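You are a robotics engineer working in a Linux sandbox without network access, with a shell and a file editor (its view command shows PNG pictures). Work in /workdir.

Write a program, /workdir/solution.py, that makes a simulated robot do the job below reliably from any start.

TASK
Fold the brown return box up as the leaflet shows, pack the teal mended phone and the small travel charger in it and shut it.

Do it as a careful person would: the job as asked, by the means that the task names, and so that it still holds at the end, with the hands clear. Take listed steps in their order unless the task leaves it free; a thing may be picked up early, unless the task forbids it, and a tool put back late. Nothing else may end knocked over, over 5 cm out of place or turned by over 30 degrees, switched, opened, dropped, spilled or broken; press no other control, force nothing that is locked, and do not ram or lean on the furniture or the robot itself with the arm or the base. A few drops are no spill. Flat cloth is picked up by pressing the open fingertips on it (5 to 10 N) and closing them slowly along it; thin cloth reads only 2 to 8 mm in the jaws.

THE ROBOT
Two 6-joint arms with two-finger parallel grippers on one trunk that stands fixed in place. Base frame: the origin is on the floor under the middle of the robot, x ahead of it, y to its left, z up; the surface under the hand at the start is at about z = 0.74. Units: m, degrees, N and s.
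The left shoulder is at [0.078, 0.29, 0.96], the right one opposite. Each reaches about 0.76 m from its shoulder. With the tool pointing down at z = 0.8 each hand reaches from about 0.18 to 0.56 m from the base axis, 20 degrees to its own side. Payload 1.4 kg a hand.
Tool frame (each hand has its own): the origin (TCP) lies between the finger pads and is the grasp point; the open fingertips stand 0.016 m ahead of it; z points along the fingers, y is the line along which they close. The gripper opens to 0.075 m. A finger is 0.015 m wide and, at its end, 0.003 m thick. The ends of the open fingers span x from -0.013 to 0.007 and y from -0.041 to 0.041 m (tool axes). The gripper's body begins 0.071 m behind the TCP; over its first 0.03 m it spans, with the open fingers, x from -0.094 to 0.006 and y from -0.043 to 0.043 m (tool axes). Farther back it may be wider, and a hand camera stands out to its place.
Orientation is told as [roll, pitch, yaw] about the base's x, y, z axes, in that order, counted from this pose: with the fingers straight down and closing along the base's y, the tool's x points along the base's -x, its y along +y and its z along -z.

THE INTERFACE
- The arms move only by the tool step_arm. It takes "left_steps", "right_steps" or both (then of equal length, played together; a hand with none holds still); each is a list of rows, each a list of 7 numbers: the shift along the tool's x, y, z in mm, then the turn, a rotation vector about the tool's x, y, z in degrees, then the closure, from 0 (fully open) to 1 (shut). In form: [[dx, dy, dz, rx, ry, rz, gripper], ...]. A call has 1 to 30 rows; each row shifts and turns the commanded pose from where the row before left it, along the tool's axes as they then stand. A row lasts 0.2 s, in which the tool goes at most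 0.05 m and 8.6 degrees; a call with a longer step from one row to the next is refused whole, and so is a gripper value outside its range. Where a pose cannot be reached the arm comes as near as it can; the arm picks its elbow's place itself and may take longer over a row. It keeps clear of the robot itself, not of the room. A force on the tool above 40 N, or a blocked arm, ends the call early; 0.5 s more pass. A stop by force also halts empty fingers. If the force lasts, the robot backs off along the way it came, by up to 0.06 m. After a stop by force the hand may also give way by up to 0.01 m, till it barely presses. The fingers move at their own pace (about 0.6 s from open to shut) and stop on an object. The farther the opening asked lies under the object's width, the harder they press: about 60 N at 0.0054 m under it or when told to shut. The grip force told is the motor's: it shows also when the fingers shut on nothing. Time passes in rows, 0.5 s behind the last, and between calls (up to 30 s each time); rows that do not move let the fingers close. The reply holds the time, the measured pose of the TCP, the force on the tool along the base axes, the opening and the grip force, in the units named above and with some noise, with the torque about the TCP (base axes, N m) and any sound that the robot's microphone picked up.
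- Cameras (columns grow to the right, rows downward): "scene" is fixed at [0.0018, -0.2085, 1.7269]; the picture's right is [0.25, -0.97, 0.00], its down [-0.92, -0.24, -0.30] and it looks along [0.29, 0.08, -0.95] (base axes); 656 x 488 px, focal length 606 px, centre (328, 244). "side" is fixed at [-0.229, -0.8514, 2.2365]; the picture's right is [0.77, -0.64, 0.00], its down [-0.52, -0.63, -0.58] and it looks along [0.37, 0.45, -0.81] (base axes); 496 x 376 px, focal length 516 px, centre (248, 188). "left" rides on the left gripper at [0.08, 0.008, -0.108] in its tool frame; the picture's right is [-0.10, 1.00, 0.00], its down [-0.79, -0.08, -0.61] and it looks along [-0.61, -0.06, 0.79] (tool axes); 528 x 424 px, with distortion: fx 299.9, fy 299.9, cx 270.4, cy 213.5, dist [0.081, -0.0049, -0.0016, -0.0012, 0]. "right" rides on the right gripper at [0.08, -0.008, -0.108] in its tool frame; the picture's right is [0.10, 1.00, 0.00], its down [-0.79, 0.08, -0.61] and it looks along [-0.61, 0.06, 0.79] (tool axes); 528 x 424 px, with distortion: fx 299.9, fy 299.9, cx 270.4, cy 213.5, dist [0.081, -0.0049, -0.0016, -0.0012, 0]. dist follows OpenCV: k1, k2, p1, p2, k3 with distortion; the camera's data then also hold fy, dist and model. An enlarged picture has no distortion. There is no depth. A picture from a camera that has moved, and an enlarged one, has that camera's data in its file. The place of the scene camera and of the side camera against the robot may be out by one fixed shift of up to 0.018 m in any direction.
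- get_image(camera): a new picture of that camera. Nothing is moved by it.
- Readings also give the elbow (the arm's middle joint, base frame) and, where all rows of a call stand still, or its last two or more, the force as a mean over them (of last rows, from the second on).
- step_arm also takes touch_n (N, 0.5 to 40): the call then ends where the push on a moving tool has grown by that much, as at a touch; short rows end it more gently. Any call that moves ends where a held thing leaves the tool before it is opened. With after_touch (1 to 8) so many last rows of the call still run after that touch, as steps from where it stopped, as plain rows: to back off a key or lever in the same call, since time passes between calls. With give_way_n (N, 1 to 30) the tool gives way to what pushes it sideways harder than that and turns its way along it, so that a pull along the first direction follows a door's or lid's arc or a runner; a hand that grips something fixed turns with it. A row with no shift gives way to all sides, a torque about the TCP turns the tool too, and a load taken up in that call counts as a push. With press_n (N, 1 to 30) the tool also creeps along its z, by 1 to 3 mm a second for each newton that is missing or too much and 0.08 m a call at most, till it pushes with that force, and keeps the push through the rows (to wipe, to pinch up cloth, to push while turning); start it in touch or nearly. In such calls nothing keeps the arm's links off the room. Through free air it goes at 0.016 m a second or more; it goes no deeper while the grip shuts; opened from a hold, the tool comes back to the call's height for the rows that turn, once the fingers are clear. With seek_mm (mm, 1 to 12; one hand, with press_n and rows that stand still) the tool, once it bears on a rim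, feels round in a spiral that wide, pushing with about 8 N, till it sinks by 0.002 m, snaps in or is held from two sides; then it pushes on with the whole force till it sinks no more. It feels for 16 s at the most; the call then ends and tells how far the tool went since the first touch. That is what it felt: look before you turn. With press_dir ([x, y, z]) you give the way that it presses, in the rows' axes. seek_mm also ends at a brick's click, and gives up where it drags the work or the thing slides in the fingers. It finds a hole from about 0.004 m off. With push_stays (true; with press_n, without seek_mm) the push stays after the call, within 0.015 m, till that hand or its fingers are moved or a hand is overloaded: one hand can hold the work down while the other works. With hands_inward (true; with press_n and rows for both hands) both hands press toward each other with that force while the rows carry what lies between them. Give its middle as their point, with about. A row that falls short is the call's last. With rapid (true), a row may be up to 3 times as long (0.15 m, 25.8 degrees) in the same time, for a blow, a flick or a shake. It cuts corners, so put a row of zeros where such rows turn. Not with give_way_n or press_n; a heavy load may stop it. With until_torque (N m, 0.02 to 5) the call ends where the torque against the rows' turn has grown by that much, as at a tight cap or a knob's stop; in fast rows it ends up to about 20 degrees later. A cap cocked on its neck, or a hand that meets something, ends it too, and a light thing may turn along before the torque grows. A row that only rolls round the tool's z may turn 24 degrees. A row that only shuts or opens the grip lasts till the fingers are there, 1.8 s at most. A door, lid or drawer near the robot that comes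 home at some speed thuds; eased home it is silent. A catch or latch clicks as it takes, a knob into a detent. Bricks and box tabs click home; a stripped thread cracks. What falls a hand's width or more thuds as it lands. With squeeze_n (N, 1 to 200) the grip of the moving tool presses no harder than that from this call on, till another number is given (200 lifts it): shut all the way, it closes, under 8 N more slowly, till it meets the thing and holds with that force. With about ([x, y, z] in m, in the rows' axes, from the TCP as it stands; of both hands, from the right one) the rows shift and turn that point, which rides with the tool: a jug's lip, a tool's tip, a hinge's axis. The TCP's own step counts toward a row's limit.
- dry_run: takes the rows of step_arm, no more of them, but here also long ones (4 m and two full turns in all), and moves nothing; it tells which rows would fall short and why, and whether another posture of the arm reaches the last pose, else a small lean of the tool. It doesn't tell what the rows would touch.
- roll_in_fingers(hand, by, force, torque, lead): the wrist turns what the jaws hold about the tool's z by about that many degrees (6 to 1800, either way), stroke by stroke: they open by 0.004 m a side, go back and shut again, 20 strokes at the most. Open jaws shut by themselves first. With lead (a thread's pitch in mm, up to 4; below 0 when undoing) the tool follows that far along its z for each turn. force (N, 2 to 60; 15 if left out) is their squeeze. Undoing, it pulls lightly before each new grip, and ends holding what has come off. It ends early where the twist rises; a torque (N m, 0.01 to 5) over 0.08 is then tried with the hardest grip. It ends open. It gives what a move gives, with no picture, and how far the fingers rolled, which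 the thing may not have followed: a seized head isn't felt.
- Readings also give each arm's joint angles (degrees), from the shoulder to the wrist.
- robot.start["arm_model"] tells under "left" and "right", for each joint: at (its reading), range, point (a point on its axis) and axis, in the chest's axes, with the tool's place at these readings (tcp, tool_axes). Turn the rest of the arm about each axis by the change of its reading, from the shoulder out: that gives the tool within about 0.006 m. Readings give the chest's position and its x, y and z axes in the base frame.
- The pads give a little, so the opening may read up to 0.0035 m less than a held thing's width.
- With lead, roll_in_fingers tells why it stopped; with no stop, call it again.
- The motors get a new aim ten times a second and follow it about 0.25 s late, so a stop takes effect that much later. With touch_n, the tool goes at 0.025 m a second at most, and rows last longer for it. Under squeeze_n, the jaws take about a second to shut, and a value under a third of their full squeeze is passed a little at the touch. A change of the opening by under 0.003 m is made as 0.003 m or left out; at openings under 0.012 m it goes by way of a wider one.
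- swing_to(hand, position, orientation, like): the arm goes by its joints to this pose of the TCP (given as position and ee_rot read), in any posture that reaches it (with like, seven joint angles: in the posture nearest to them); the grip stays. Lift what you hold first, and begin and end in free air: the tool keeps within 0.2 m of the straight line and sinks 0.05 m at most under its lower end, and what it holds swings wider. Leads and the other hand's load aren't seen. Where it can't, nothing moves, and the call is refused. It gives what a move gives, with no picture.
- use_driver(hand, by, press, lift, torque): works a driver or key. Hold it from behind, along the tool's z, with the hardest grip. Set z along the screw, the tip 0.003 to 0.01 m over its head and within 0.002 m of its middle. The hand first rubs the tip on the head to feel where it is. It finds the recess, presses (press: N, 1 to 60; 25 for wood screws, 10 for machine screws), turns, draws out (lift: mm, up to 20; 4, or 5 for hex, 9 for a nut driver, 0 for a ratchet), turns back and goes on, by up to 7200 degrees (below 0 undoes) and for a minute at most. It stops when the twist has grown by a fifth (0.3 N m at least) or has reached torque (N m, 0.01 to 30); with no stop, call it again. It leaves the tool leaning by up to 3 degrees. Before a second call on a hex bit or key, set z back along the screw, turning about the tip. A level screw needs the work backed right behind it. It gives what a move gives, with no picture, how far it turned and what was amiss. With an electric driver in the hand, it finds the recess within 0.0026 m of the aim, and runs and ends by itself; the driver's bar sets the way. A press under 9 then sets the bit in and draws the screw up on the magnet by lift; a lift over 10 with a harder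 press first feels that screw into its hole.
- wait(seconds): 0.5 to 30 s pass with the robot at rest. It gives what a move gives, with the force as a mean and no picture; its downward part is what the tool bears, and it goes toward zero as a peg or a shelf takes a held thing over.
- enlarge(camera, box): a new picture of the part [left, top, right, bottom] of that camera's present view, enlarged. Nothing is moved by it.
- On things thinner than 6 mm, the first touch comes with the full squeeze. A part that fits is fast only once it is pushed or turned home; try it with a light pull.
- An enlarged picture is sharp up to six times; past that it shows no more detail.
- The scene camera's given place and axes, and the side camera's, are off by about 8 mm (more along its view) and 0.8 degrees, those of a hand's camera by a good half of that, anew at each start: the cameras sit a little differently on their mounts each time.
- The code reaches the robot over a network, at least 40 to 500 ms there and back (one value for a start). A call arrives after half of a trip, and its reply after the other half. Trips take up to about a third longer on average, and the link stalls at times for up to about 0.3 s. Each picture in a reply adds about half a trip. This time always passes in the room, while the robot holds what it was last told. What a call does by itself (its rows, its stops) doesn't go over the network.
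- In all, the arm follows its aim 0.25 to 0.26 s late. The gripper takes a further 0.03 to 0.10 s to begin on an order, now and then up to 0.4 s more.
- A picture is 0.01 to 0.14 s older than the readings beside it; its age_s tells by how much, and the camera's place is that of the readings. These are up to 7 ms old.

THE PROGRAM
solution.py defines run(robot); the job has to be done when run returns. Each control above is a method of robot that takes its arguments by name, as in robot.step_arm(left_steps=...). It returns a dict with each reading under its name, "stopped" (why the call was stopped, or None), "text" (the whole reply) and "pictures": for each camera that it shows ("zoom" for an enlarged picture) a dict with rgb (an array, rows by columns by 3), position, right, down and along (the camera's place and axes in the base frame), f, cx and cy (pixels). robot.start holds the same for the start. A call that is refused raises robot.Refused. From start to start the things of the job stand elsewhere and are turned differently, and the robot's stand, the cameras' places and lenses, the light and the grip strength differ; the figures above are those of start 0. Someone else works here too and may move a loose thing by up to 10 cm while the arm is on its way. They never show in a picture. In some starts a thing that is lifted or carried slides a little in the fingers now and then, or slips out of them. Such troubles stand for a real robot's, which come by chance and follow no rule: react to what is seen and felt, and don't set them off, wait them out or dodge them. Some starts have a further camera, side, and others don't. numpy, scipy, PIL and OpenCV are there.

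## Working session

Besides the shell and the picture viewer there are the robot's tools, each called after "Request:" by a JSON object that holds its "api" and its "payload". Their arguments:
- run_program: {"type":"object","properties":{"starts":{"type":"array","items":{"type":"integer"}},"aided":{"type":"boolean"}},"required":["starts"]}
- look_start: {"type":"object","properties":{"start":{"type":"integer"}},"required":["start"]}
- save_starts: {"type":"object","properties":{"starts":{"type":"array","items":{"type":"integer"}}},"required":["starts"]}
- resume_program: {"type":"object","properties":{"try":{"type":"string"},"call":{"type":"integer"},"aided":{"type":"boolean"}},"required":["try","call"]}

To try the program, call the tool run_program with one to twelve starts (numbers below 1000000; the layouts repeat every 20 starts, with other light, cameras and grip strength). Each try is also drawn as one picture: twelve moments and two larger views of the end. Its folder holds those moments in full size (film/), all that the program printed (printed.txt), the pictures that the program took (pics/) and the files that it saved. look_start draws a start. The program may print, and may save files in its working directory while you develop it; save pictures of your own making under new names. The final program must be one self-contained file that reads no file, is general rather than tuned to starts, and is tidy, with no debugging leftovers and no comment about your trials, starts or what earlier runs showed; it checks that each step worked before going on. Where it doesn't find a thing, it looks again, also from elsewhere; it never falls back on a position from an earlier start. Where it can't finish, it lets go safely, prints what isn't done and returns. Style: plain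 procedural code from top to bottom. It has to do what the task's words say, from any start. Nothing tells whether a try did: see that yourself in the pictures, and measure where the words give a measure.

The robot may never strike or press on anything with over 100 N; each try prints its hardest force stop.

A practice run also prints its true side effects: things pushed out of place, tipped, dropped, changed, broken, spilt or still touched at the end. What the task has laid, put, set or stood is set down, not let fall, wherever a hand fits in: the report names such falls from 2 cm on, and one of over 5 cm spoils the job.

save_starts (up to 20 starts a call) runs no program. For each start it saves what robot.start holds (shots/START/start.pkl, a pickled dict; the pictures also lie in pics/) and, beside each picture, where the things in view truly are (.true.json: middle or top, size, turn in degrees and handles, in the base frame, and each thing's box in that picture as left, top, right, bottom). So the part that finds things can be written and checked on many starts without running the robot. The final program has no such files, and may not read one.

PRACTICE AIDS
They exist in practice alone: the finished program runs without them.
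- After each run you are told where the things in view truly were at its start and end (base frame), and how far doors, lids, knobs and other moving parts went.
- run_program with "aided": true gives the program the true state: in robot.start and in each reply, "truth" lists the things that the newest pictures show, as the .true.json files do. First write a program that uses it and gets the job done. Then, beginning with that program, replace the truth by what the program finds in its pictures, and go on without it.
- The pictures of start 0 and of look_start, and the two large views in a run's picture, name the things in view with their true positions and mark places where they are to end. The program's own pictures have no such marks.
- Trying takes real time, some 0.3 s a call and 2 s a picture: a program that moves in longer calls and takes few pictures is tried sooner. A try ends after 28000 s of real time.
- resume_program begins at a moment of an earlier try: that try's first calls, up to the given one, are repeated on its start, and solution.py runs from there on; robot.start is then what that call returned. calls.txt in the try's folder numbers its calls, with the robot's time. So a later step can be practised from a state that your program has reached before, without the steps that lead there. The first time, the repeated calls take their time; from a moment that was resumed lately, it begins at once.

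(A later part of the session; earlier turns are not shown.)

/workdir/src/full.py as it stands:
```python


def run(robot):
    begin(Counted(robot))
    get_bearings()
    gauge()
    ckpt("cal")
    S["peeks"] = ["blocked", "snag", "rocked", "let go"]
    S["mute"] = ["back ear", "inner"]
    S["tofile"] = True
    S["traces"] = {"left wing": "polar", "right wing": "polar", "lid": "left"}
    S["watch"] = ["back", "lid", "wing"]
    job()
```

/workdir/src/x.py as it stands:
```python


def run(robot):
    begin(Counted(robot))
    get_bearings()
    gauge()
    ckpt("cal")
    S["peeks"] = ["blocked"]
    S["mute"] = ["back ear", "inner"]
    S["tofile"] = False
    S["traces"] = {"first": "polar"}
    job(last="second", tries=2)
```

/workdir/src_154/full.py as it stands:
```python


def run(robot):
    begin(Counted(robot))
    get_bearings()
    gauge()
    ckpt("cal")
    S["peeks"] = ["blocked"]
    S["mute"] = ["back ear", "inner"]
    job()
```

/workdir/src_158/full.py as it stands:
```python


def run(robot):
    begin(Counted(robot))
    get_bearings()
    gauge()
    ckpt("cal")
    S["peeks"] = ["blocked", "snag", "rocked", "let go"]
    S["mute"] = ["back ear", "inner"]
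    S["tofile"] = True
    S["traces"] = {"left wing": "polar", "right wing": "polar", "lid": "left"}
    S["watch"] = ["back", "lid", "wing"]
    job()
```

```bash
cd /workdir && cat src/h_things.py src/e_cal.py src/c_box.py
```

```text
# ---------------------------------------------------------------- the phone and the charger

SIZES = {"phone": np.array([0.112, 0.046, 0.017]), "charger": np.array([0.045, 0.032, 0.023])}     # the charger without its prongs
BERTHS = {"phone": 0.0225, "charger": -0.024}       # where each lies in the box, toward the lid from its middle
BITES = {"phone": 0.004, "charger": 0.012}           # how high above their undersides the fingertips take them


def blobs(name, picture):
    """Patches on the table that look like the thing, as (misfit, pose on the board)."""
    rgb = np.log(cv2.GaussianBlur(picture["rgb"].astype(np.float32), (0, 0), 0.7) + 6)
    image = rgb[..., 1] - rgb[..., 0] if name == "phone" else rgb.min(2)
    image[picture["hidden"]] = np.nan
    size = SIZES[name]
    xs, ys = np.arange(0.1, 0.8, 0.001), np.arange(-0.55, 0.5, 0.001)
    view = np.min([from_above(picture, image, xs, ys, BOARD_Z + share * size[2]) for share in ((0.3, 0.9) if name == "phone" else (0.8,))], 0)
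    if not np.isfinite(view).any():
        return
    if name == "phone":
        levels, tidying = np.nanpercentile(view, 80) + np.array([0.035, 0.06, 0.1, 0.17, 0.3]), cv2.MORPH_CLOSE
    else:
        levels, tidying = np.arange(3.9, 5.5, 0.12), cv2.MORPH_OPEN
    for level in levels:
        mask = cv2.morphologyEx(np.uint8(view > level), tidying, np.ones((9, 9), np.uint8))
        for contour in cv2.findContours(mask, cv2.RETR_LIST, cv2.CHAIN_APPROX_SIMPLE)[0]:
            (column, row), sides, angle = cv2.minAreaRect(contour)
            off = np.abs(np.sort(sides)[::-1] - size[:2] * 1000 - 2)
            filled = cv2.contourArea(cv2.convexHull(contour) if name == "phone" else contour) / (sides[0] * sides[1] + 1)
            if off.max() < 16 and filled > 0.75 and cv2.contourArea(contour, True) < 0:
                yaw = (90 - angle if sides[0] > sides[1] else -angle) * DEG
                pose = frame(rz(yaw), (xs[0] + row / 1000, ys[0] + column / 1000, BOARD_Z))
                ring = sample(view, cv2.boxPoints(((column, row), (sides[0] + 18, sides[1] + 18), angle))[None])
                core = sample(view, cv2.boxPoints(((column, row), (sides[0] - 14, sides[1] - 14), angle))[None])
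                contrast = np.nanmin(core) - np.nanmax(ring) if name == "charger" and np.isfinite(ring).any() else 1
                yield off.sum() / 20 + 3 * (1 - filled) - min(contrast, 1), pose


def find_thing(name, picture):
    found = sorted(blobs(name, picture), key=lambda pair: pair[0])
    if name == "charger" and "phone" in S:
        found = [pair for pair in found if (np.abs(inv(S["phone"]) @ pair[1])[:2, 3] > SIZES["phone"][:2] / 2).any()]
    S["dbg"] = found
    if found and found[0][0] < 0.45:
        pose = found[0][1]
        return shifted(pose, UP * CARD * (np.abs(inv(S["box"]) @ pose)[:2, 3] < (0.08, 0.06)).all())


def locate(name):
    """Look for a thing with the scene camera, and from above with the right hand where that fails."""
    for x, y in ((0.42, -0.17), (0.38, 0.1)):
        pose = find_thing(name, look_closely(corners((-260, 260), (-240, 240), (0,)) + (x, y, BOARD_Z)))
        if pose is not None:
            return pose
    for x, y in ((0.32, -0.25), (0.48, -0.25), (0.46, -0.05), (0.32, 0.0)):
        travel("right", viewpoint("right", np.array([x, y, BOARD_Z]), leaning(180, 10, 180), 0.34), grip=0.0)
        pose = find_thing(name, look("right"))
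        if pose is not None:
            return pose
    raise GiveUp(f"the {name} is not to be seen")


def berth(name):
    return S["box"] @ frame(p=(0, BERTHS[name], CARD / 2))


def is_packed(name):
    """Whether the thing lies in the box, clear of where the lid's wings and flap come down."""
    if name not in S:
        return False
    u, v, _ = carry(inv(S["box"]) @ S[name], corners((-500, 500), (-500, 500), (0,)) * SIZES[name]).T
    return np.abs(u).max() < 0.072 and v.min() > -0.053 and v.max() < 0.06


def carrying_plans(name):
    """Ways to take a thing across its width and set it in its berth: over it, on it, before the box, over the berth, in it."""
    for tilt in (0, 12, -10, 24, 33):
        for ends in ((0, 0), (180, 0), (0, 180), (180, 180)):
            hold = frame(leaning(0, tilt, 0), (0, 0, BITES[name] + 0.005 * abs(np.sin(tilt * DEG))))
            take, put = (T @ frame(rz(end * DEG)) @ hold for T, end in zip((S[name], berth(name)), ends))
            before = shifted(put, S["box"][:3, 1] * (-0.075 - SIZES[name][1] / 2 - BERTHS[name]))
            yield [shifted(take, UP * 0.075), take, shifted(before, UP * 0.028), shifted(put, UP * 0.047), put]


def free_spot(name):
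    """The nearest place on the board that is well within the right hand's reach, off the box's way and away from the other thing."""
    others = [S[thing][:2, 3] for thing in SIZES if thing != name and thing in S]
    spots = itertools.product(np.linspace(max(0.3, S["near"] + 0.05), 0.45, 6), np.linspace(-0.14, max(-0.26, S["edge"][1, 3] - 0.52), 5))
    return min(map(np.array, spots), key=lambda p: norm(p - S[name][:2, 3]) + sum(9 * max(0, 0.12 - norm(p - q)) for q in others))


def shifting_plans(name):
    """Holds, askew if need be, on a thing that lies in the way or out of reach: over it, on it, and on a free spot."""
    shift = np.r_[free_spot(name) - S[name][:2, 3], 0]
    for twist, roll, tilt, end in itertools.product((0, 18, -18), (0, 11, -11), (0, 15, -12, 30, -22, 42), (0, 180)):
        height = max(BITES[name], 0.002 + 0.033 * abs(np.sin(roll * DEG))) + 0.005 * abs(np.sin(tilt * DEG))
        hold = S[name] @ frame(rz((end + twist) * DEG) @ rx(roll * DEG) @ leaning(0, tilt, 0), (0, 0, height))
        yield [shifted(hold, UP * 0.06), hold, shifted(hold, shift)]


def take(name, plans):
    """Close in on a thing, watching it through the hand camera, and grip it; returns the rest of the way."""
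    width = SIZES[name][1]
    for height in (0.06, 0.03) * 3:
        plan = best_of("right", plans(name), 8)
        over = shifted(plan[1], UP * height)
        if height > 0.05:
            come_to("right", over, 0.0, 0.1, 0.004)
        else:
            travel("right", over)
        last, picture = S[name], look("right")
        keep(f"{S['robot'].n}_{name}", picture)
        seen = find_thing(name, picture)
        if seen is None and height > 0.05:
            raise GiveUp(f"the {name} is gone")
        S[name] = last if seen is None else seen
        if norm((S[name] - last)[:3, 3]) > 0.006: print(name, height, (S[name] - last)[:3, 3] * 1000, round(S["dbg"][0][0], 2))
        if height < 0.05 and norm((S[name] - last)[:2, 3]) < 0.01:
            break
    plan = best_of("right", plans(name), 8)
    travel("right", shifted(plan[1], UP * 0.025), grip=closure(width + 0.02))
    go("right", plan[1], pace=0.01, within=0.002)
    set_grip("right", 1.0, rows=6, squeeze_n=35)
    if not 0.6 * width < S["right"]["width"] < width + (0.004 if plans is carrying_plans else 0.012):
        set_grip("right", 0.0, squeeze_n=200)
        raise GiveUp(f"the {name} is not in the fingers")
    return plan[2:]


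def set_down(T):
    follow("right", [shifted(T, UP * z) for z in (0.003, 0.001, 0, 0)], [[(-UP * f, None)] for f in (0, 1, 2, 2)], rest=2)
    peek("down", "right")
    set_grip("right", closure(S["right"]["width"] + 0.006), squeeze_n=200)
    go("right", drawn_back(tip("right"), 0.05), pace=0.01)
    withdraw("right")


def shift_thing(name):
    end, = take(name, shifting_plans)
    go("right", shifted(tip("right"), UP * 0.028), shifted(end, UP * 0.028), pace=0.015, within=0.003)
    go("right", shifted(end, UP * 0.005), pace=0.01)
    set_down(end)
    S[name] = locate(name)


def pack(name):
    S[name] = locate(name)
    for _ in range(3):
        if first_clear("right", carrying_plans(name), 8, 2) is None:
            shift_thing(name)
        else:
            break
    before, over, put = take(name, carrying_plans)
    taken = tip("right")
    try:
        if (np.abs(inv(S["box"]) @ S[name])[:2, 3] > (0.1, 0.08)).any():
            go("right", shifted(taken, UP * 0.03), pace=0.012)
            travel("right", before)
        go("right", above(tip("right"), over[2, 3] - BOARD_Z), pace=0.012, within=0.002)
        peek("held", "right")
        travel("right", over)
        settle("right", within=0.0015)
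        go("right", shifted(put, UP * 0.005), pace=0.01, within=0.0015)
    except GiveUp:
        come_to("right", shifted(taken, UP * 0.005), None, 0.07)
        set_down(taken)
        raise
    set_down(put)


# ---------------------------------------------------------------- getting one's bearings

# Views of the blank for a hand camera: the hand's pitch, roll and turn (degrees), and the distance.
SURVEY = [(5, 0, 0, .36), (0, 0, 60, .3), (25, 25, 50, .26), (30, 0, 0, .2), (25, -25, -50, .26), (0, 0, -60, .28), (0, 0, 0, .22)]


def look_at_blank():
    return look_closely(carry(S["box"], np.c_[OUTLINE * 1.1, 0 * OUTLINE[:, 0]]))


def find_blank():
    for _ in range(3):
        S["scene"] = look("scene")
        _, S["box"] = search_blank(S["scene"])
        S["spells"].append(S["box"])
        if use_view(look_at_blank()):
            return calibrate()
        S["spells"].pop()
    raise Unfinished("the flat box is not to be seen")


def blank_has_stayed():
    fit = fit_blank(look_at_blank(), S["box"])
    if fit is None:
        return False
    moved = inv(S["scene_views"][-1]["seen"]) @ fit[0]
    shift = S["scene_views"][-1]["pose"][:3, :3] @ (fit[0] - S["scene_views"][-1]["seen"])[:3, 3]
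    sight = unit(S["box"][:3, 3] - S["scene"]["pose"][:3, 3])
    return norm(np.cross(shift, sight)) < 0.002 and abs(yaw_of(moved)) < 1 * DEG


def survey(hand):
    middle = carry(S["box"], (0, 0.02, 0))
    way = np.arctan2(*(middle - ARM_FOOT[hand])[1::-1])
    pictures = []
    for pitch, roll, turn, distance in SURVEY:
        turns = (rz(way) @ ry(-(pitch + more) * DEG) @ rx(roll * DEG) @ POINT_DOWN @ rz(turn * DEG) for more in range(0, 40, 5))
        T = next((T for T in (viewpoint(hand, middle, R, distance) for R in turns) if slack(hand, T) > 3), None)
        if T is not None:
            a, b = S[hand]["aim"], joints_for(hand, T)
            send({hand: list(np.linspace(a, b, int(np.abs(b - a).max() / (6 * DEG)) + 2)[1:]) + [b] * 2})
            pictures.append(look(hand))
            if use_view(pictures[-1]) and len(S[hand]["views"]) < 3:
                calibrate()
    go(hand, shifted(tip(hand), UP * 0.08), park(hand))
    review(hand, pictures)


def get_bearings():
    """Find the blank and the board's edge, and calibrate both arms on views of the blank."""
    S.update(spells=[], scene_views=[], errors=np.zeros(42), angles=dict.fromkeys(CREASES, 0.0), touched=[], caught=set())
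    for hand in HANDS:
        swing(hand, park(hand))
    find_blank()
    for hand in HANDS * 3:
        if not S[hand]["views"]:
            survey(hand)
            if len(S[hand]["views"]) < 4 or not blank_has_stayed():
                print("   again", hand, len(S[hand]["views"]))
                S[hand]["views"] = []
                find_blank()
    if not all(S[hand]["views"] for hand in HANDS):
        raise Unfinished("a hand's camera does not show the box")
    r = calibrate()
    S["calibrated"] = True
    S["edge"], S["near"] = find_board(S["scene"])
    if S["edge"] is None:
        S["edge"], S["near"] = find_board(look_closely(corners((250, 750), (-100, 400), (1000 * BOARD_Z,))))
    if S["edge"] is None:
        raise Unfinished("the board's edge is not to be seen")
    print("cal", round(np.sqrt((r ** 2).mean()), 2), round(np.abs(r).max(), 1), [(len(S[h]["views"]), len(S[h]["apexes"])) for h in HANDS], "edge", S["edge"][1, 3].round(3), round(yaw_of(S["edge"]) / DEG), S["near"].__round__(3))


# ---------------------------------------------------------------- the folding box

# Each panel's parent, the middle of its crease (mm) and the way in which it lies from there.
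CREASES = {"front": ("base", (0, -61.6), (0, -1)), "top": ("front", (0, -100.7), (0, -1)), "inner": ("top", (0, -107.7), (0, -1)),
           "back": ("base", (0, 61.6), (0, 1)), "lid": ("back", (0, 100.5), (0, 1)), "flap": ("lid", (0, 213.6), (0, 1))}
SIDES = {"left": -1, "right": 1}
for side, s in SIDES.items():
    CREASES[side + " side"] = ("base", (s * 81.5, 0), (s, 0))
    CREASES[side + " front ear"] = (side + " side", (s * 101.9, -58.1), (0, -1))
    CREASES[side + " back ear"] = (side + " side", (s * 101.9, 58.1), (0, 1))
    CREASES[side + " wing"] = ("lid", (s * 77, 160), (s, 0))


def other(side):
    return "left" if side == "right" else "right"


def flat_crease(name):
    _, middle, way = CREASES[name]
    return frame(rz(np.arctan2(way[1], way[0])), (middle[0] / 1000, middle[1] / 1000, 0))


def placed(name, box=None, angles=None):
    """The move that takes a panel from the flat blank's axes to where it is in the room."""
    box, angles = S["box"] if box is None else box, S["angles"] if angles is None else angles
    if name == "base":
        return box
    return crease(name, box, angles) @ frame(ry(-angles[name] * DEG)) @ inv(flat_crease(name))


def crease(name, box=None, angles=None):
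    """A crease's frame: x where its panel would lie unfolded, y along it, z toward the inside of the box."""
    return placed(CREASES[name][0], box, angles) @ flat_crease(name)


def spot(u, v, z=0.0):
    return carry(S["box"], np.array([u, v, z]) / 1000)


def heading(v):
    return np.arctan2(v[1], v[0]) / DEG
```

```bash
cd /workdir && sed -i 's#"src/#"#' w/e1.py && PYTHONPATH=w python3 w/e1.py && cp src/full.py src/x.py && ./mk.sh && grep -n "FARTHEST" solution.py; cat w/t63.py | head -30; tail -40 runs/160_start28/printed.txt | cut -c1-200
```

```text
import sys; sys.path.insert(0, "/workdir")
from solution import *
EDGE=[184,246,325,244,229,356,217,300,211,211,352,306,345,177,186,167,155,234,165,323]
NEAR=[206,288,297,190,234,256,216,374,328,251,203,340,249,170,270,180,235,322,244,348]
YAW=[41,-55,135,-36,90,134,-92,7,144,-123,-90,-93,-73,119,113,-93,-48,-169,-26,-20]
def setup(i):
    for h in HANDS: S[h]=dict(fix=FIX_GUESS.copy())
    S["edge"]=frame(p=(0.4,EDGE[i]/1000,BOARD_Z)); S["near"]=NEAR[i]/1000; S["angles"]=dict.fromkeys(CREASES,0.0)
if __name__=="__main__":
  for i in range(20):
    setup(i)
    side="right" if YAW[i]<0 else "left"
    S["box"]=side_station(side)
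    H=crease(other(side)+" side"); out=heading(H[:3,0])
    s=f"{i:2d} {np.int32(S['box'][:2,3]*1000)} "
    for off,cam in ((0,90),(0,70),(15,90),(15,70),(25,90),(-12,90)):
        R=leaning(out+off,52,out+off+cam)
        under=touching(R,carry(H,(0.033,0,-0.0074)),-UP)
        s+=f"| {slack('left',under):3.0f}"+"".join(f"{least_slack('left',panel_way(H,R,0.0395,143,r)[0]):4.0f}" for r in (58,28))
    near=-np.sign(S["box"][0,1])
    P=carry(H,(-0.085,0,0))+S["box"][:3,1]*near*0.04
    s+=" pin "+"".join(f"{slack('right',touching(R,P,-UP)):4.0f}" for R in leans_of("right",out+180,(42,)))
    print(s)
cal 0.65 2.3 [(7, 3), (7, 3)] edge 0.214 0 0.327
40 room 536,137,144
62 lay th m94/100 421,137,91
f 1.4 r 28 f 4.9 c -5 136 first 423,143,92 ERR [-1.7 -1.2 -0.5] Lside 81
f 2.1 r 58 f 4.9 c 0 201 second m92/100 424,139,91 ERR [-1.7 -3.9  0. ] Rside 76(82)
lag 6 223 move t 382,141,2
333 ears 383,144,2 LfrE 82(83) LbkE 92(93) RfrE 81 RbkE 92(92)
aside 15 f 2.5 f 2.5 >> 417 click, click 432 front 385,156,3
lag 2 452 move t 372,38,0
497 back 370,38,0 bk 46(42)
f 4.2 r 58 f 1.4 c 1 568 flap 370,39,-0 flap 56(64!)
lag 4 592 move t 516,82,90 ERR [-2.5  0.2 -0.2] flap 56(64!)
f 7.0 [ the other arm] r 50 f 2.1 c 0 696 left w 521,88,92 flap 56(64!) Lwing 94
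f 5.6 r 58 f 1.4 c 1 797 right  526,85,90 flap 56(64!) Rwing 94(92)
lag 6 821 move t 376,109,-6 flap 54(64!)
887 phone 376,110,-6 flap 54(64!)
charger 0.03 [-5.7 -4.   0. ] 0.33
925 charge 376,110,-6 flap 54(64!)
995 lid 371,117,-7 bk 88(87) lid 92(95) flap 86
```

Request:
{"api": "run_program", "payload": {"starts": [40,41,42,43,44,45,46,47,48,49], "aided": true}}

```text
start 40: the program ran to its end; ended at 1596 s after 1011 calls; force stops 0; side effects: none; picture: runs/163_start40/film.png
truly, at the start (base frame, m): brown return box middle [0.461, 0.104, 0.747], turned 41.0 degrees; teal mended phone middle [0.468, -0.189, 0.754], turned 89.0 degrees; brown return box inside top [0.459, 0.105, 0.749], turned 41.0 degrees; small travel charger middle [0.251, -0.179, 0.757], turned -36.0 degrees; brown return box lid flap middle [0.311, 0.277, 0.747], turned to -0.0 degrees (shut 90.0, open 0.0); brown return box right lid wing middle [0.425, 0.284, 0.747], turned to 0.0 degrees (shut 90.0, open 0.0); black work board middle [0.466, -0.148, 0.743], turned -93.0 degrees; brown return box left front ear middle [0.438, -0.025, 0.747], turned to -0.0 degrees (shut 90.0, open 0.0); brown return box lid middle [0.358, 0.223, 0.747], turned to -0.0 degrees (shut 90.0, open 0.0); brown return box left side middle [0.384, 0.038, 0.747], turned to -0.0 degrees (shut 90.0, open 0.0); brown return box left lid wing middle [0.287, 0.165, 0.747], turned to 0.0 degrees (shut 90.0, open 0.0); brown return box left back ear middle [0.332, 0.099, 0.747], turned to 0.0 degrees (shut 90.0, open 0.0); brown return box right back ear middle [0.484, 0.231, 0.747], turned to 0.0 degrees (shut 90.0, open 0.0); brown return box back wall middle [0.407, 0.165, 0.747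], turned to -0.0 degrees (shut 90.0, open 0.0); brown return box front wall middle [0.514, 0.042, 0.747], turned to -0.0 degrees (shut 90.0, open 0.0); brown return box wall top middle [0.529, 0.025, 0.747], turned to 0.0 degrees (shut 90.0, open 0.0)
truly, at the end (base frame, m): brown return box middle [0.355, 0.121, 0.747], turned -8.0 degrees; teal mended phone middle [0.358, 0.141, 0.757], turned -9.0 degrees; brown return box inside top [0.355, 0.122, 0.749], turned -8.0 degrees; small travel charger middle [0.359, 0.092, 0.76], turned -8.0 degrees; brown return box left back ear middle [0.304, 0.186, 0.767], turned to 90.1 degrees (shut 90.0, open 0.0); brown return box back wall middle [0.364, 0.183, 0.767], turned to 87.0 degrees (shut 90.0, open 0.0); brown return box left lid wing middle [0.28, 0.136, 0.77], turned to 93.0 degrees (shut 90.0, open 0.0); brown return box left side middle [0.274, 0.132, 0.767], turned to 89.7 degrees (shut 90.0, open 0.0); brown return box lid middle [0.356, 0.127, 0.785], turned to 94.9 degrees (shut 90.0, open 0.0); leaflet middle [0.617, -0.3, 0.879], turned -93.0 degrees; brown return box left front ear middle [0.29, 0.071, 0.767], turned to 89.5 degrees (shut 90.0, open 0.0)
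truly, parts that move: brown return box lid flap turns from 90 (shut) to 0 (open) degrees: -0 at the start, -0 to 115.1 on the way, 84.5 at the end; brown return box right lid wing turns from 90 (shut) to 0 (open) degrees: 0 at the start, 0 to 158.5 on the way, 92.3 at the end; brown return box left front ear turns from 90 (shut) to 0 (open) degrees: -0 at the start, -5.3 to 148.4 on the way, 89.5 at the end; brown return box lid turns from 90 (shut) to 0 (open) degrees: -0 at the start, -0.7 to 94.9 on the way, 94.9 at the end; brown return box left side turns from 90 (shut) to 0 (open) degrees: -0 at the start, -0 to 137.3 on the way, 89.7 at the end; brown return box left lid wing turns from 90 (shut) to 0 (open) degrees: 0 at the start, 0 to 171.3 on the way, 93 at the end; brown return box left back ear turns from 90 (shut) to 0 (open) degrees: 0 at the start, -5.3 to 169.8 on the way, 90.1 at the end; brown return box right back ear turns from 90 (shut) to 0 (open) degrees: 0 at the start, -1.9 to 168.2 on the way, 90.2 at the end
cal 0.82 2.4 [(7, 4), (7, 12)] edge 0.187 0 0.178
40 room 455,108,41
58 lay th 426,116,89
c -4 101 first 426,121,90 Lside 74
f 2.1 r 58 f 2.8 c 0 169 second 429,119,88 Rside 77(79)
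lag 5 192 move t 378,116,1
301 ears 380,118,1 LfrE 83 LbkE 93(94) RfrE 80 RbkE 92(93)
aside 15 f 3.2 f 3.2 >> 382 click, click 397 front 380,129,2
lag 3 419 move t 345,15,-0
459 back 341,11,-0 bk 45
f 2.8 r 58 f 1.4 c 1 526 flap m81/100 342,18,-1 ERR [0.4 5.  0.2] flap 40(63!) LbkE 100(93!) RbkE 100
527 flap 342,15,-1 ERR [0.4 2.5 0.2] flap 40(63!)
528 flap m93/100 342,13,-1 bk 30(40!) lid 18(2!) flap 32(63!)
f 0.0 r 58 f 0.0 c 1 576 flap 342,13,-1 lid 6(2) flap 64(64)
lag 5 599 move t 475,57,89
f 4.9 [ the other arm] r 50 f 0.0 c -1 693 left w 479,64,92 Lwing 94
f 4.9 r 58 f 2.1 c 1 805 right  483,60,90 Rwing 90(93)
lag 6 829 move t 348,113,-7
871 phone 348,113,-7
[e robot's body] [e robot's body] [e robot's body] [e robot's body] [e robot's body] [e robot's body] [e robot's body] [e robot's body] [e robot's body] 940 charge 348,113,-7
STOP track:351/shut_lid row 3 (left hand): the held thing left the tool; the comman
1011 lid 348,123,-8 bk 86(87) lid 92(95) flap 86

start 41: the program ran to its end; ended at 1270 s after 944 calls; force stops 0; side effects: none; picture: runs/163_start41/film.png
truly, at the start (base frame, m): brown return box middle [0.468, 0.18, 0.747], turned -55.0 degrees; teal mended phone middle [0.472, -0.236, 0.754], turned 148.0 degrees; brown return box inside top [0.469, 0.181, 0.749], turned -55.0 degrees; small travel charger middle [0.416, -0.12, 0.757], turned -45.0 degrees; brown return box left side middle [0.41, 0.263, 0.747], turned to -0.0 degrees (shut 90.0, open 0.0); brown return box left front ear middle [0.342, 0.215, 0.747], turned to -0.0 degrees (shut 90.0, open 0.0); brown return box left back ear middle [0.476, 0.309, 0.747], turned to 0.0 degrees (shut 90.0, open 0.0); brown return box left lid wing middle [0.546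, 0.346, 0.747], turned to 0.0 degrees (shut 90.0, open 0.0); brown return box front wall middle [0.401, 0.133, 0.747], turned to -0.0 degrees (shut 90.0, open 0.0); brown return box back wall middle [0.534, 0.227, 0.747], turned to -0.0 degrees (shut 90.0, open 0.0); brown return box wall top middle [0.382, 0.12, 0.747], turned to 0.0 degrees (shut 90.0, open 0.0); brown return box inner wall middle [0.364, 0.107, 0.747], turned to 0.0 degrees (shut 90.0, open 0.0); brown return box lid middle [0.596, 0.27, 0.747], turned to -0.0 degrees (shut 90.0, open 0.0)
truly, at the end (base frame, m): brown return box middle [0.35, 0.121, 0.747], turned -9.0 degrees; teal mended phone middle [0.355, 0.141, 0.757], turned 171.0 degrees; brown return box inside top [0.351, 0.122, 0.749], turned -9.0 degrees; small travel charger middle [0.338, 0.095, 0.76], turned 172.0 degrees; brown return box left back ear middle [0.301, 0.187, 0.766], turned to 89.9 degrees (shut 90.0, open 0.0); brown return box back wall middle [0.36, 0.183, 0.767], turned to 87.0 degrees (shut 90.0, open 0.0); brown return box left lid wing middle [0.276, 0.137, 0.77], turned to 92.3 degrees (shut 90.0, open 0.0); brown return box left side middle [0.27, 0.133, 0.767], turned to 91.0 degrees (shut 90.0, open 0.0); brown return box lid middle [0.351, 0.128, 0.784], turned to 95.4 degrees (shut 90.0, open 0.0); brown return box right back ear middle [0.418, 0.169, 0.767], turned to 89.6 degrees (shut 90.0, open 0.0); brown return box left front ear middle [0.285, 0.071, 0.766], turned to 89.5 degrees (shut 90.0, open 0.0)
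truly, parts that move: brown return box left side turns from 90 (shut) to 0 (open) degrees: -0 at the start, -2.6 to 131.8 on the way, 91 at the end; brown return box left front ear turns from 90 (shut) to 0 (open) degrees: -0 at the start, -0.1 to 152.1 on the way, 89.5 at the end; brown return box left back ear turns from 90 (shut) to 0 (open) degrees: 0 at the start, 0 to 172 on the way, 89.9 at the end; brown return box left lid wing turns from 90 (shut) to 0 (open) degrees: 0 at the start, 0 to 172 on the way, 92.3 at the end; brown return box front wall turns from 90 (shut) to 0 (open) degrees: -0 at the start, -1.6 to 91.7 on the way, 89.4 at the end; brown return box back wall turns from 90 (shut) to 0 (open) degrees: -0 at the start, -1.3 to 90.8 on the way, 87 at the end; brown return box wall top turns from 90 (shut) to 0 (open) degrees: 0 at the start, -0.2 to 98.2 on the way, 78.6 at the end; brown return box inner wall turns from 90 (shut) to 0 (open) degrees: 0 at the start, -0.1 to 109.2 on the way, 100.2 at the end
cal 0.83 3.7 [(7, 8), (7, 12)] edge 0.239 0 0.29
40 room 460,179,-55
62 lay th m94/100 368,149,-90
82 lay th m95/100 384,160,-92
c -4 126 first 386,166,-93 ERR [-0.3 -1.6  0.5] Rside 74
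f 2.1 r 58 f 1.4 c -4 182 second 392,158,-92 Lside 73(73)
lag 6 204 move t 386,168,-1
305 ears 388,168,-0 LfrE 83(84) LbkE 94(95) RfrE 80 RbkE 92(92)
aside 15 f 4.6 f 4.6 >> 387 click, click 402 front 387,172,-0
lag 4 424 move t m94/100 344,65,0
468 back m93/100 342,62,0 bk 46(40)
f 5.6 [ the other arm] r 50 f 1.4 c 0 539 flap m94/100 341,64,-1 flap 118(63!)
lag 4 562 move t 484,110,90 flap 118(63!)
f 4.9 [ the other arm] r 50 f 2.1 c -1 669 left w 489,117,93 flap 118(63!) Lwing 94
f 4.9 r 58 f 1.4 c -1 775 right  492,112,91 flap 118(63!) Rwing 93(93)
lag 6 799 move t m93/100 346,107,-7 flap 118(63!)
838 phone m92/100 346,107,-7 flap 118(63!)
874 charge m95/100 346,107,-7 flap 118(63!)
944 lid m96/100 341,120,-9 bk 86(87) lid 92(95) flap 86

start 42: the program ran to its end; ended at 1710 s after 1323 calls; force stops 0; side effects: none; picture: runs/163_start42/film.png
truly, at the start (base frame, m): brown return box middle [0.51, 0.247, 0.747], turned 135.0 degrees; teal mended phone middle [0.472, -0.142, 0.754], turned -161.0 degrees; brown return box inside top [0.508, 0.246, 0.749], turned 135.0 degrees; small travel charger middle [0.411, -0.047, 0.757], turned -152.0 degrees; brown return box right front ear middle [0.497, 0.377, 0.747], turned to -0.0 degrees (shut 90.0, open 0.0); brown return box right side middle [0.439, 0.319, 0.747], turned to 0.0 degrees (shut 90.0, open 0.0); brown return box right back ear middle [0.382, 0.262, 0.747], turned to 0.0 degrees (shut 90.0, open 0.0); brown return box right lid wing middle [0.332, 0.2, 0.747], turned to 0.0 degrees (shut 90.0, open 0.0); brown return box front wall middle [0.568, 0.304, 0.747], turned to -0.0 degrees (shut 90.0, open 0.0); brown return box wall top middle [0.584, 0.32, 0.747],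 turned to 0.0 degrees (shut 90.0, open 0.0); brown return box inner wall middle [0.6, 0.336, 0.747], turned to 0.0 degrees (shut 90.0, open 0.0)
truly, at the end (base frame, m): brown return box middle [0.347, 0.057, 0.747], turned -11.0 degrees; teal mended phone middle [0.348, 0.07, 0.757], turned 179.0 degrees; brown return box inside top [0.347, 0.059, 0.749], turned -11.0 degrees; small travel charger middle [0.334, 0.029, 0.76], turned 179.0 degrees; brown return box left lid wing middle [0.281, 0.123, 0.829], turned to 90.1 degrees (shut 90.0, open 0.0); brown return box lid flap middle [0.357, 0.11, 0.899], turned to -44.7 degrees (shut 90.0, open 0.0); brown return box lid middle [0.359, 0.122, 0.832], turned to 56.8 degrees (shut 90.0, open 0.0); brown return box left back ear middle [0.3, 0.125, 0.766], turned to 89.3 degrees (shut 90.0, open 0.0); brown return box back wall middle [0.36, 0.129, 0.763], turned to 52.5 degrees (shut 90.0, open 0.0); brown return box left side middle [0.267, 0.072, 0.767], turned to 91.5 degrees (shut 90.0, open 0.0); brown return box right lid wing middle [0.432, 0.094, 0.83], turned to 91.1 degrees (shut 90.0, open 0.0)
truly, parts that move: brown return box right front ear turns from 90 (shut) to 0 (open) degrees: -0 at the start, -0 to 150.3 on the way, 89.5 at the end; brown return box right side turns from 90 (shut) to 0 (open) degrees: 0 at the start, -1.3 to 129.4 on the way, 89.7 at the end; brown return box right back ear turns from 90 (shut) to 0 (open) degrees: 0 at the start, 0 to 169.1 on the way, 88.9 at the end; brown return box right lid wing turns from 90 (shut) to 0 (open) degrees: 0 at the start, 0 to 172 on the way, 91.1 at the end; brown return box front wall turns from 90 (shut) to 0 (open) degrees: -0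 at the start, -0.9 to 91.6 on the way, 89.2 at the end; brown return box wall top turns from 90 (shut) to 0 (open) degrees: 0 at the start, -0.2 to 98.4 on the way, 86.3 at the end; brown return box inner wall turns from 90 (shut) to 0 (open) degrees: 0 at the start, 0 to 109.1 on the way, 92.6 at the end; brown return box back wall turns from 90 (shut) to 0 (open) degrees: -0 at the start, -0.4 to 90.8 on the way, 52.5 at the end
cal 0.63 2.0 [(7, 10), (6, 8)] edge 0.343 0 0.295
64 room 507,249,135
83 lay th 422,273,89
c -6 128 first 423,281,90 ERR [-1.9 -2.4 -0. ] Lside 70(68)
f 2.1 r 58 f 3.5 c -2 188 second 423,271,88 ERR [-1.3 -1.9 -0. ] Rside 72(74)
lag 2 211 move t 379,169,0
322 ears 381,171,1 ERR [ 0.2 -1.7  0.6] LfrE 84(86) LbkE 93(94) RfrE 78 RbkE 91(92)
aside 15 f 3.2 f 3.2 >> 401 click, click 416 front 371,185,1
lag 3 437 move t 345,91,0
478 back 342,86,1 bk 46(41)
f 4.2 [ the other arm] r 50 f 0.7 c 1 545 flap 343,87,1 flap 63(62)
lag 3 568 move t 484,174,90 ERR [-1.8 -0.3  0.6]
f 5.6 r 50 Could not left wing this time: a crease does not yield
688 left w 510,214,79 Lwing 64(67)
lag 3 709 move t 488,173,90
r 50 Could not left wing this time: a crease does not yield
779 left w 503,212,78
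lag 4 800 move t 489,173,90
r 50 f 4.9 c 0 861 left w 490,173,90 Lwing 88(91)
f 6.3 r 58 f 0.0 c 2 972 right  493,172,89 Rwing 94(93)
lag 6 996 move t 349,125,-6
1038 phone 350,125,-6
1073 charge 350,125,-6
1143 lid m95/100 351,139,-7 bk 68(45!) lid 16(46!) flap 63(11!)
1212 lid m63/100 339,68,-21 ERR [ -4.1 -14.1   0.5] bk 73(52!) lid 12(55!) flap 63(-44!)
1213 lid m62/100 340,71,-19 ERR [ -3.1 -11.1   2. ] bk 79(52!) lid 5(55!) flap 63(-44!)
1220 lid m66/100 341,75,-20 ERR [-2.1 -7.1  0.6] bk 37(52!) lid 59(55) flap 14(-44!) LbkE 79(89!) RbkE 78 Rwing 88(91)
1221 lid m66/100 342,77,-20 ERR [-1.  -5.4  1.1] bk 85(52!) lid 0(55!) flap 63(-44!) LbkE 10(89!) RbkE 72
1228 lid m89/100 344,81,-20 bk 44(52!) lid 54(55) flap 18(-44!) Rwing 90(91)
lag 4 1248 move t m87/100 350,126,-6 bk 44(52!) flap 10(-43!)
1249 move t m89/100 350,126,-6 bk 44(52!) flap 10(-43!)
1256 move t m90/100 350,123,-6 ERR [ 0.  -3.7  0.6] bk 44(52!) flap 6(-43!)
1323 lid m89/100 345,58,-10 ERR [ 0.6 -1.7  0.7] bk 66(52!) lid 30(57!) flap 18(-45!)
NOT DONE: could not lid

start 43: the program ran to its end; ended at 1284 s after 1032 calls; force stops 1, the hardest at 46 N; side effects: none; picture: runs/163_start43/film.png
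truly, at the start (base frame, m): brown return box middle [0.36, 0.168, 0.747], turned -36.0 degrees; teal mended phone middle [0.382, -0.218, 0.754], turned -21.0 degrees; brown return box inside top [0.361, 0.169, 0.749], turned -36.0 degrees; small travel charger middle [0.432, -0.121, 0.757], turned 101.0 degrees; brown return box front wall middle [0.313, 0.102, 0.747], turned to -0.0 degrees (shut 90.0, open 0.0); brown return box wall top middle [0.299, 0.083, 0.747], turned to 0.0 degrees (shut 90.0, open 0.0); brown return box inner wall middle [0.286, 0.065, 0.747], turned to 0.0 degrees (shut 90.0, open 0.0); brown return box left front ear middle [0.23, 0.16, 0.747], turned to 0.0 degrees (shut 90.0, open 0.0); brown return box left side middle [0.278, 0.227, 0.747], turned to 0.0 degrees (shut 90.0, open 0.0); brown return box right front ear middle [0.394, 0.042, 0.747], turned to -0.0 degrees (shut 90.0, open 0.0); brown return box right side middle [0.442, 0.109, 0.747], turned to -0.0 degrees (shut 90.0, open 0.0); brown return box back wall middle [0.407, 0.234, 0.747], turned to 0.0 degrees (shut 90.0, open 0.0); brown return box left back ear middle [0.325, 0.292, 0.747], turned to 0.0 degrees (shut 90.0, open 0.0); brown return box right back ear middle [0.489, 0.174, 0.747], turned to 0.0 degrees (shut 90.0, open 0.0); brown return box lid middle [0.452, 0.296, 0.747], turned to -0.0 degrees (shut 90.0, open 0.0); brown return box left lid wing middle [0.379, 0.351, 0.747], turned to 0.0 degrees (shut 90.0, open 0.0)
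truly, at the end (base frame, m): brown return box middle [0.351, 0.112, 0.747], turned -7.0 degrees; teal mended phone middle [0.353, 0.125, 0.757], turned -1.0 degrees; brown return box inside top [0.351, 0.114, 0.749], turned -7.0 degrees; small travel charger middle [0.354, 0.084, 0.76], turned -5.0 degrees; brown return box lid flap middle [0.364, 0.23, 0.897], turned to -6.2 degrees (shut 90.0, open 0.0); brown return box left lid wing middle [0.285, 0.21, 0.833], turned to 93.2 degrees (shut 90.0, open 0.0); brown return box lid middle [0.363, 0.214, 0.828], turned to 39.0 degrees (shut 90.0, open 0.0); brown return box left back ear middle [0.299, 0.177, 0.766], turned to 89.1 degrees (shut 90.0, open 0.0); brown return box right lid wing middle [0.438, 0.192, 0.833], turned to 89.3 degrees (shut 90.0, open 0.0); brown return box back wall middle [0.36, 0.188, 0.76], turned to 39.4 degrees (shut 90.0, open 0.0); brown return box left side middle [0.271, 0.121, 0.767], turned to 92.0 degrees (shut 90.0, open 0.0); brown return box right back ear middle [0.417, 0.163, 0.767], turned to 89.4 degrees (shut 90.0, open 0.0)
truly, parts that move: brown return box front wall turns from 90 (shut) to 0 (open) degrees: -0 at the start, -1.7 to 91.8 on the way, 89.2 at the end; brown return box wall top turns from 90 (shut) to 0 (open) degrees: 0 at the start, -0.2 to 98.3 on the way, 86.2 at the end; brown return box inner wall turns from 90 (shut) to 0 (open) degrees: 0 at the start, 0 to 108.9 on the way, 92.8 at the end; brown return box left front ear turns from 90 (shut) to 0 (open) degrees: 0 at the start, 0 to 147.8 on the way, 89.5 at the end; brown return box left side turns from 90 (shut) to 0 (open) degrees: 0 at the start, -1.3 to 132.5 on the way, 92 at the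 end; brown return box right front ear turns from 90 (shut) to 0 (open) degrees: -0 at the start, -1.3 to 151.8 on the way, 89.5 at the end; brown return box right side turns from 90 (shut) to 0 (open) degrees: -0 at the start, -0 to 134.6 on the way, 88.7 at the end; brown return box back wall turns from 90 (shut) to 0 (open) degrees: 0 at the start, -1.3 to 90.7 on the way, 39.4 at the end
cal 0.65 2.1 [(7, 10), (7, 10)] edge 0.244 0 0.198
40 room 361,171,-35
60 lay th 370,169,-91
c -5 107 first 372,176,-92 Rside 72
f 1.4 r 58 f 2.8 c -3 171 second 381,167,-90 Lside 76(75)
lag 7 197 move t 385,173,0
303 ears 386,175,0 LfrE 78(80) LbkE 92(93) RfrE 79 RbkE 91(90)
aside 15 f 3.9 f 3.9 >> 386 click, click 401 front 385,191,1
lag 3 421 move t 345,69,0 ERR [-1.6 -0.4 -0.2]
464 back 345,66,-0 ERR [-1.8  0.6 -0.6] bk 36(40) lid 12(6)
f 4.9 [ the other arm] r 50 f 0.7 c 1 532 flap 344,68,-1 lid 0(4) flap 65(62)
lag 4 553 move t 477,117,91 ERR [-2.2 -1.   0.1]
f 4.9 [ the other arm] r 50 f 3.5 c 0 660 left w 482,122,93 Lwing 90
f 3.5 r 58 f 0.7 c 2 758 right  485,120,91 Rwing 90(89)
lag 5 782 move t 348,107,-6
818 phone 347,107,-6
856 charge 347,107,-6
924 lid m64/100 357,169,-8 ERR [ 5.6 50.3 -1.7] bk 96(47!) lid 12(49!) flap 86(10!)
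925 lid m61/100 356,165,-7 ERR [ 4.7 46.9 -0.6] bk 90(47!) lid 17(49!) flap 86(10!)
932 lid m66/100 353,139,-7 ERR [ 1.6 21.  -0.4] bk 82(47!) lid 16(49!) flap 124(10!) Rwing 100(89!)
933 lid m73/100 351,135,-6 ERR [ 0.5 16.3 -0.1] bk 84(47!) lid 12(49!) flap 7(10) LbkE 114(89!) RbkE 114(89!) Rwing 104(89!)
940 lid m95/100 350,119,-6 bk 72(47!) lid 18(49!) flap 40(10!) Rwing 100(89!)
STOP track:351/shut_lid row 3 (left hand): the force on the tool passed its limit a
Could not lid this time: stopped in row 3 (left hand): the force on the tool passed its limit at 46 N (the readings are from after the stop); the commanded pose is now the measured one
1016 lid m39/100 376,215,-17 ERR [ 22.6  99.7 -10.9] bk 72(39!) lid 96(39!) flap 86(-6!) Rwing 100(89!)
1017 lid m44/100 375,218,-7 ERR [ 22.  103.1  -0.6] bk 70(39!) lid 69(39!) flap 86(-6!)
1024 lid m40/100 371,200,-18 ERR [ 17.7  84.2 -11.6] bk 100(39!) lid 0(39!) flap 116(-6!) LbkE 124(89!) RbkE 102(89!) Rwing 124(89!)
1025 lid m45/100 376,218,-7 ERR [ 22.9 102.9  -0.3] bk 70(39!) lid 69(39!) flap 86(-6!) Lwing 70(93!)
1032 lid m41/100 372,211,-15 ERR [18.7 95.8 -8.6] bk 102(39!) lid 0(39!) flap 35(-6!) Lwing 74(93!) RbkE 4(89!) Rwing 112(89!)
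NOT DONE: the box is not to be made out

start 44: the program ran to its end; ended at 1359 s after 934 calls; force stops 0; side effects: none; picture: runs/163_start44/film.png
truly, at the start (base frame, m): brown return box middle [0.497, 0.166, 0.747], turned 90.0 degrees; teal mended phone middle [0.49, -0.159, 0.754], turned -164.0 degrees; brown return box inside top [0.495, 0.166, 0.749], turned 90.0 degrees; small travel charger middle [0.297, -0.114, 0.757], turned -117.0 degrees; brown return box lid flap middle [0.268, 0.165, 0.747], turned to 0.0 degrees (shut 90.0, open 0.0); brown return box lid middle [0.339, 0.165, 0.747], turned to 0.0 degrees (shut 90.0, open 0.0); brown return box left lid wing middle [0.337, 0.074, 0.747], turned to 0.0 degrees (shut 90.0, open 0.0); brown return box back wall middle [0.415, 0.166, 0.747], turned to 0.0 degrees (shut 90.0, open 0.0); brown return box right lid wing middle [0.337, 0.257, 0.747], turned to 0.0 degrees (shut 90.0, open 0.0); brown return box left back ear middle [0.417, 0.065, 0.747], turned to 0.0 degrees (shut 90.0, open 0.0); brown return box right back ear middle [0.416, 0.267, 0.747], turned to 0.0 degrees (shut 90.0, open 0.0); brown return box left side middle [0.497, 0.065, 0.747], turned to -0.0 degrees (shut 90.0, open 0.0); brown return box right side middle [0.496, 0.267, 0.747], turned to -0.0 degrees (shut 90.0, open 0.0); brown return box front wall middle [0.578, 0.166, 0.747], turned to -0.0 degrees (shut 90.0, open 0.0); brown return box left front ear middle [0.579, 0.065, 0.747], turned to -0.0 degrees (shut 90.0, open 0.0); brown return box wall top middle [0.601, 0.166, 0.747], turned to 0.0 degrees (shut 90.0, open 0.0)
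truly, at the end (base frame, m): brown return box middle [0.344, 0.115, 0.747], turned -8.0 degrees; teal mended phone middle [0.349, 0.136, 0.757], turned 171.0 degrees; brown return box inside top [0.344, 0.116, 0.749], turned -8.0 degrees; small travel charger middle [0.336, 0.088, 0.76], turned 173.0 degrees; brown return box left back ear middle [0.293, 0.18, 0.766], turned to 89.5 degrees (shut 90.0, open 0.0); brown return box back wall middle [0.352, 0.177, 0.767], turned to 86.8 degrees (shut 90.0, open 0.0); brown return box left lid wing middle [0.269, 0.13, 0.771], turned to 93.4 degrees (shut 90.0, open 0.0); brown return box left side middle [0.263, 0.126, 0.767], turned to 91.5 degrees (shut 90.0, open 0.0); brown return box lid middle [0.345, 0.122, 0.786], turned to 94.0 degrees (shut 90.0, open 0.0); brown return box right back ear middle [0.41, 0.165, 0.767], turned to 89.6 degrees (shut 90.0, open 0.0)
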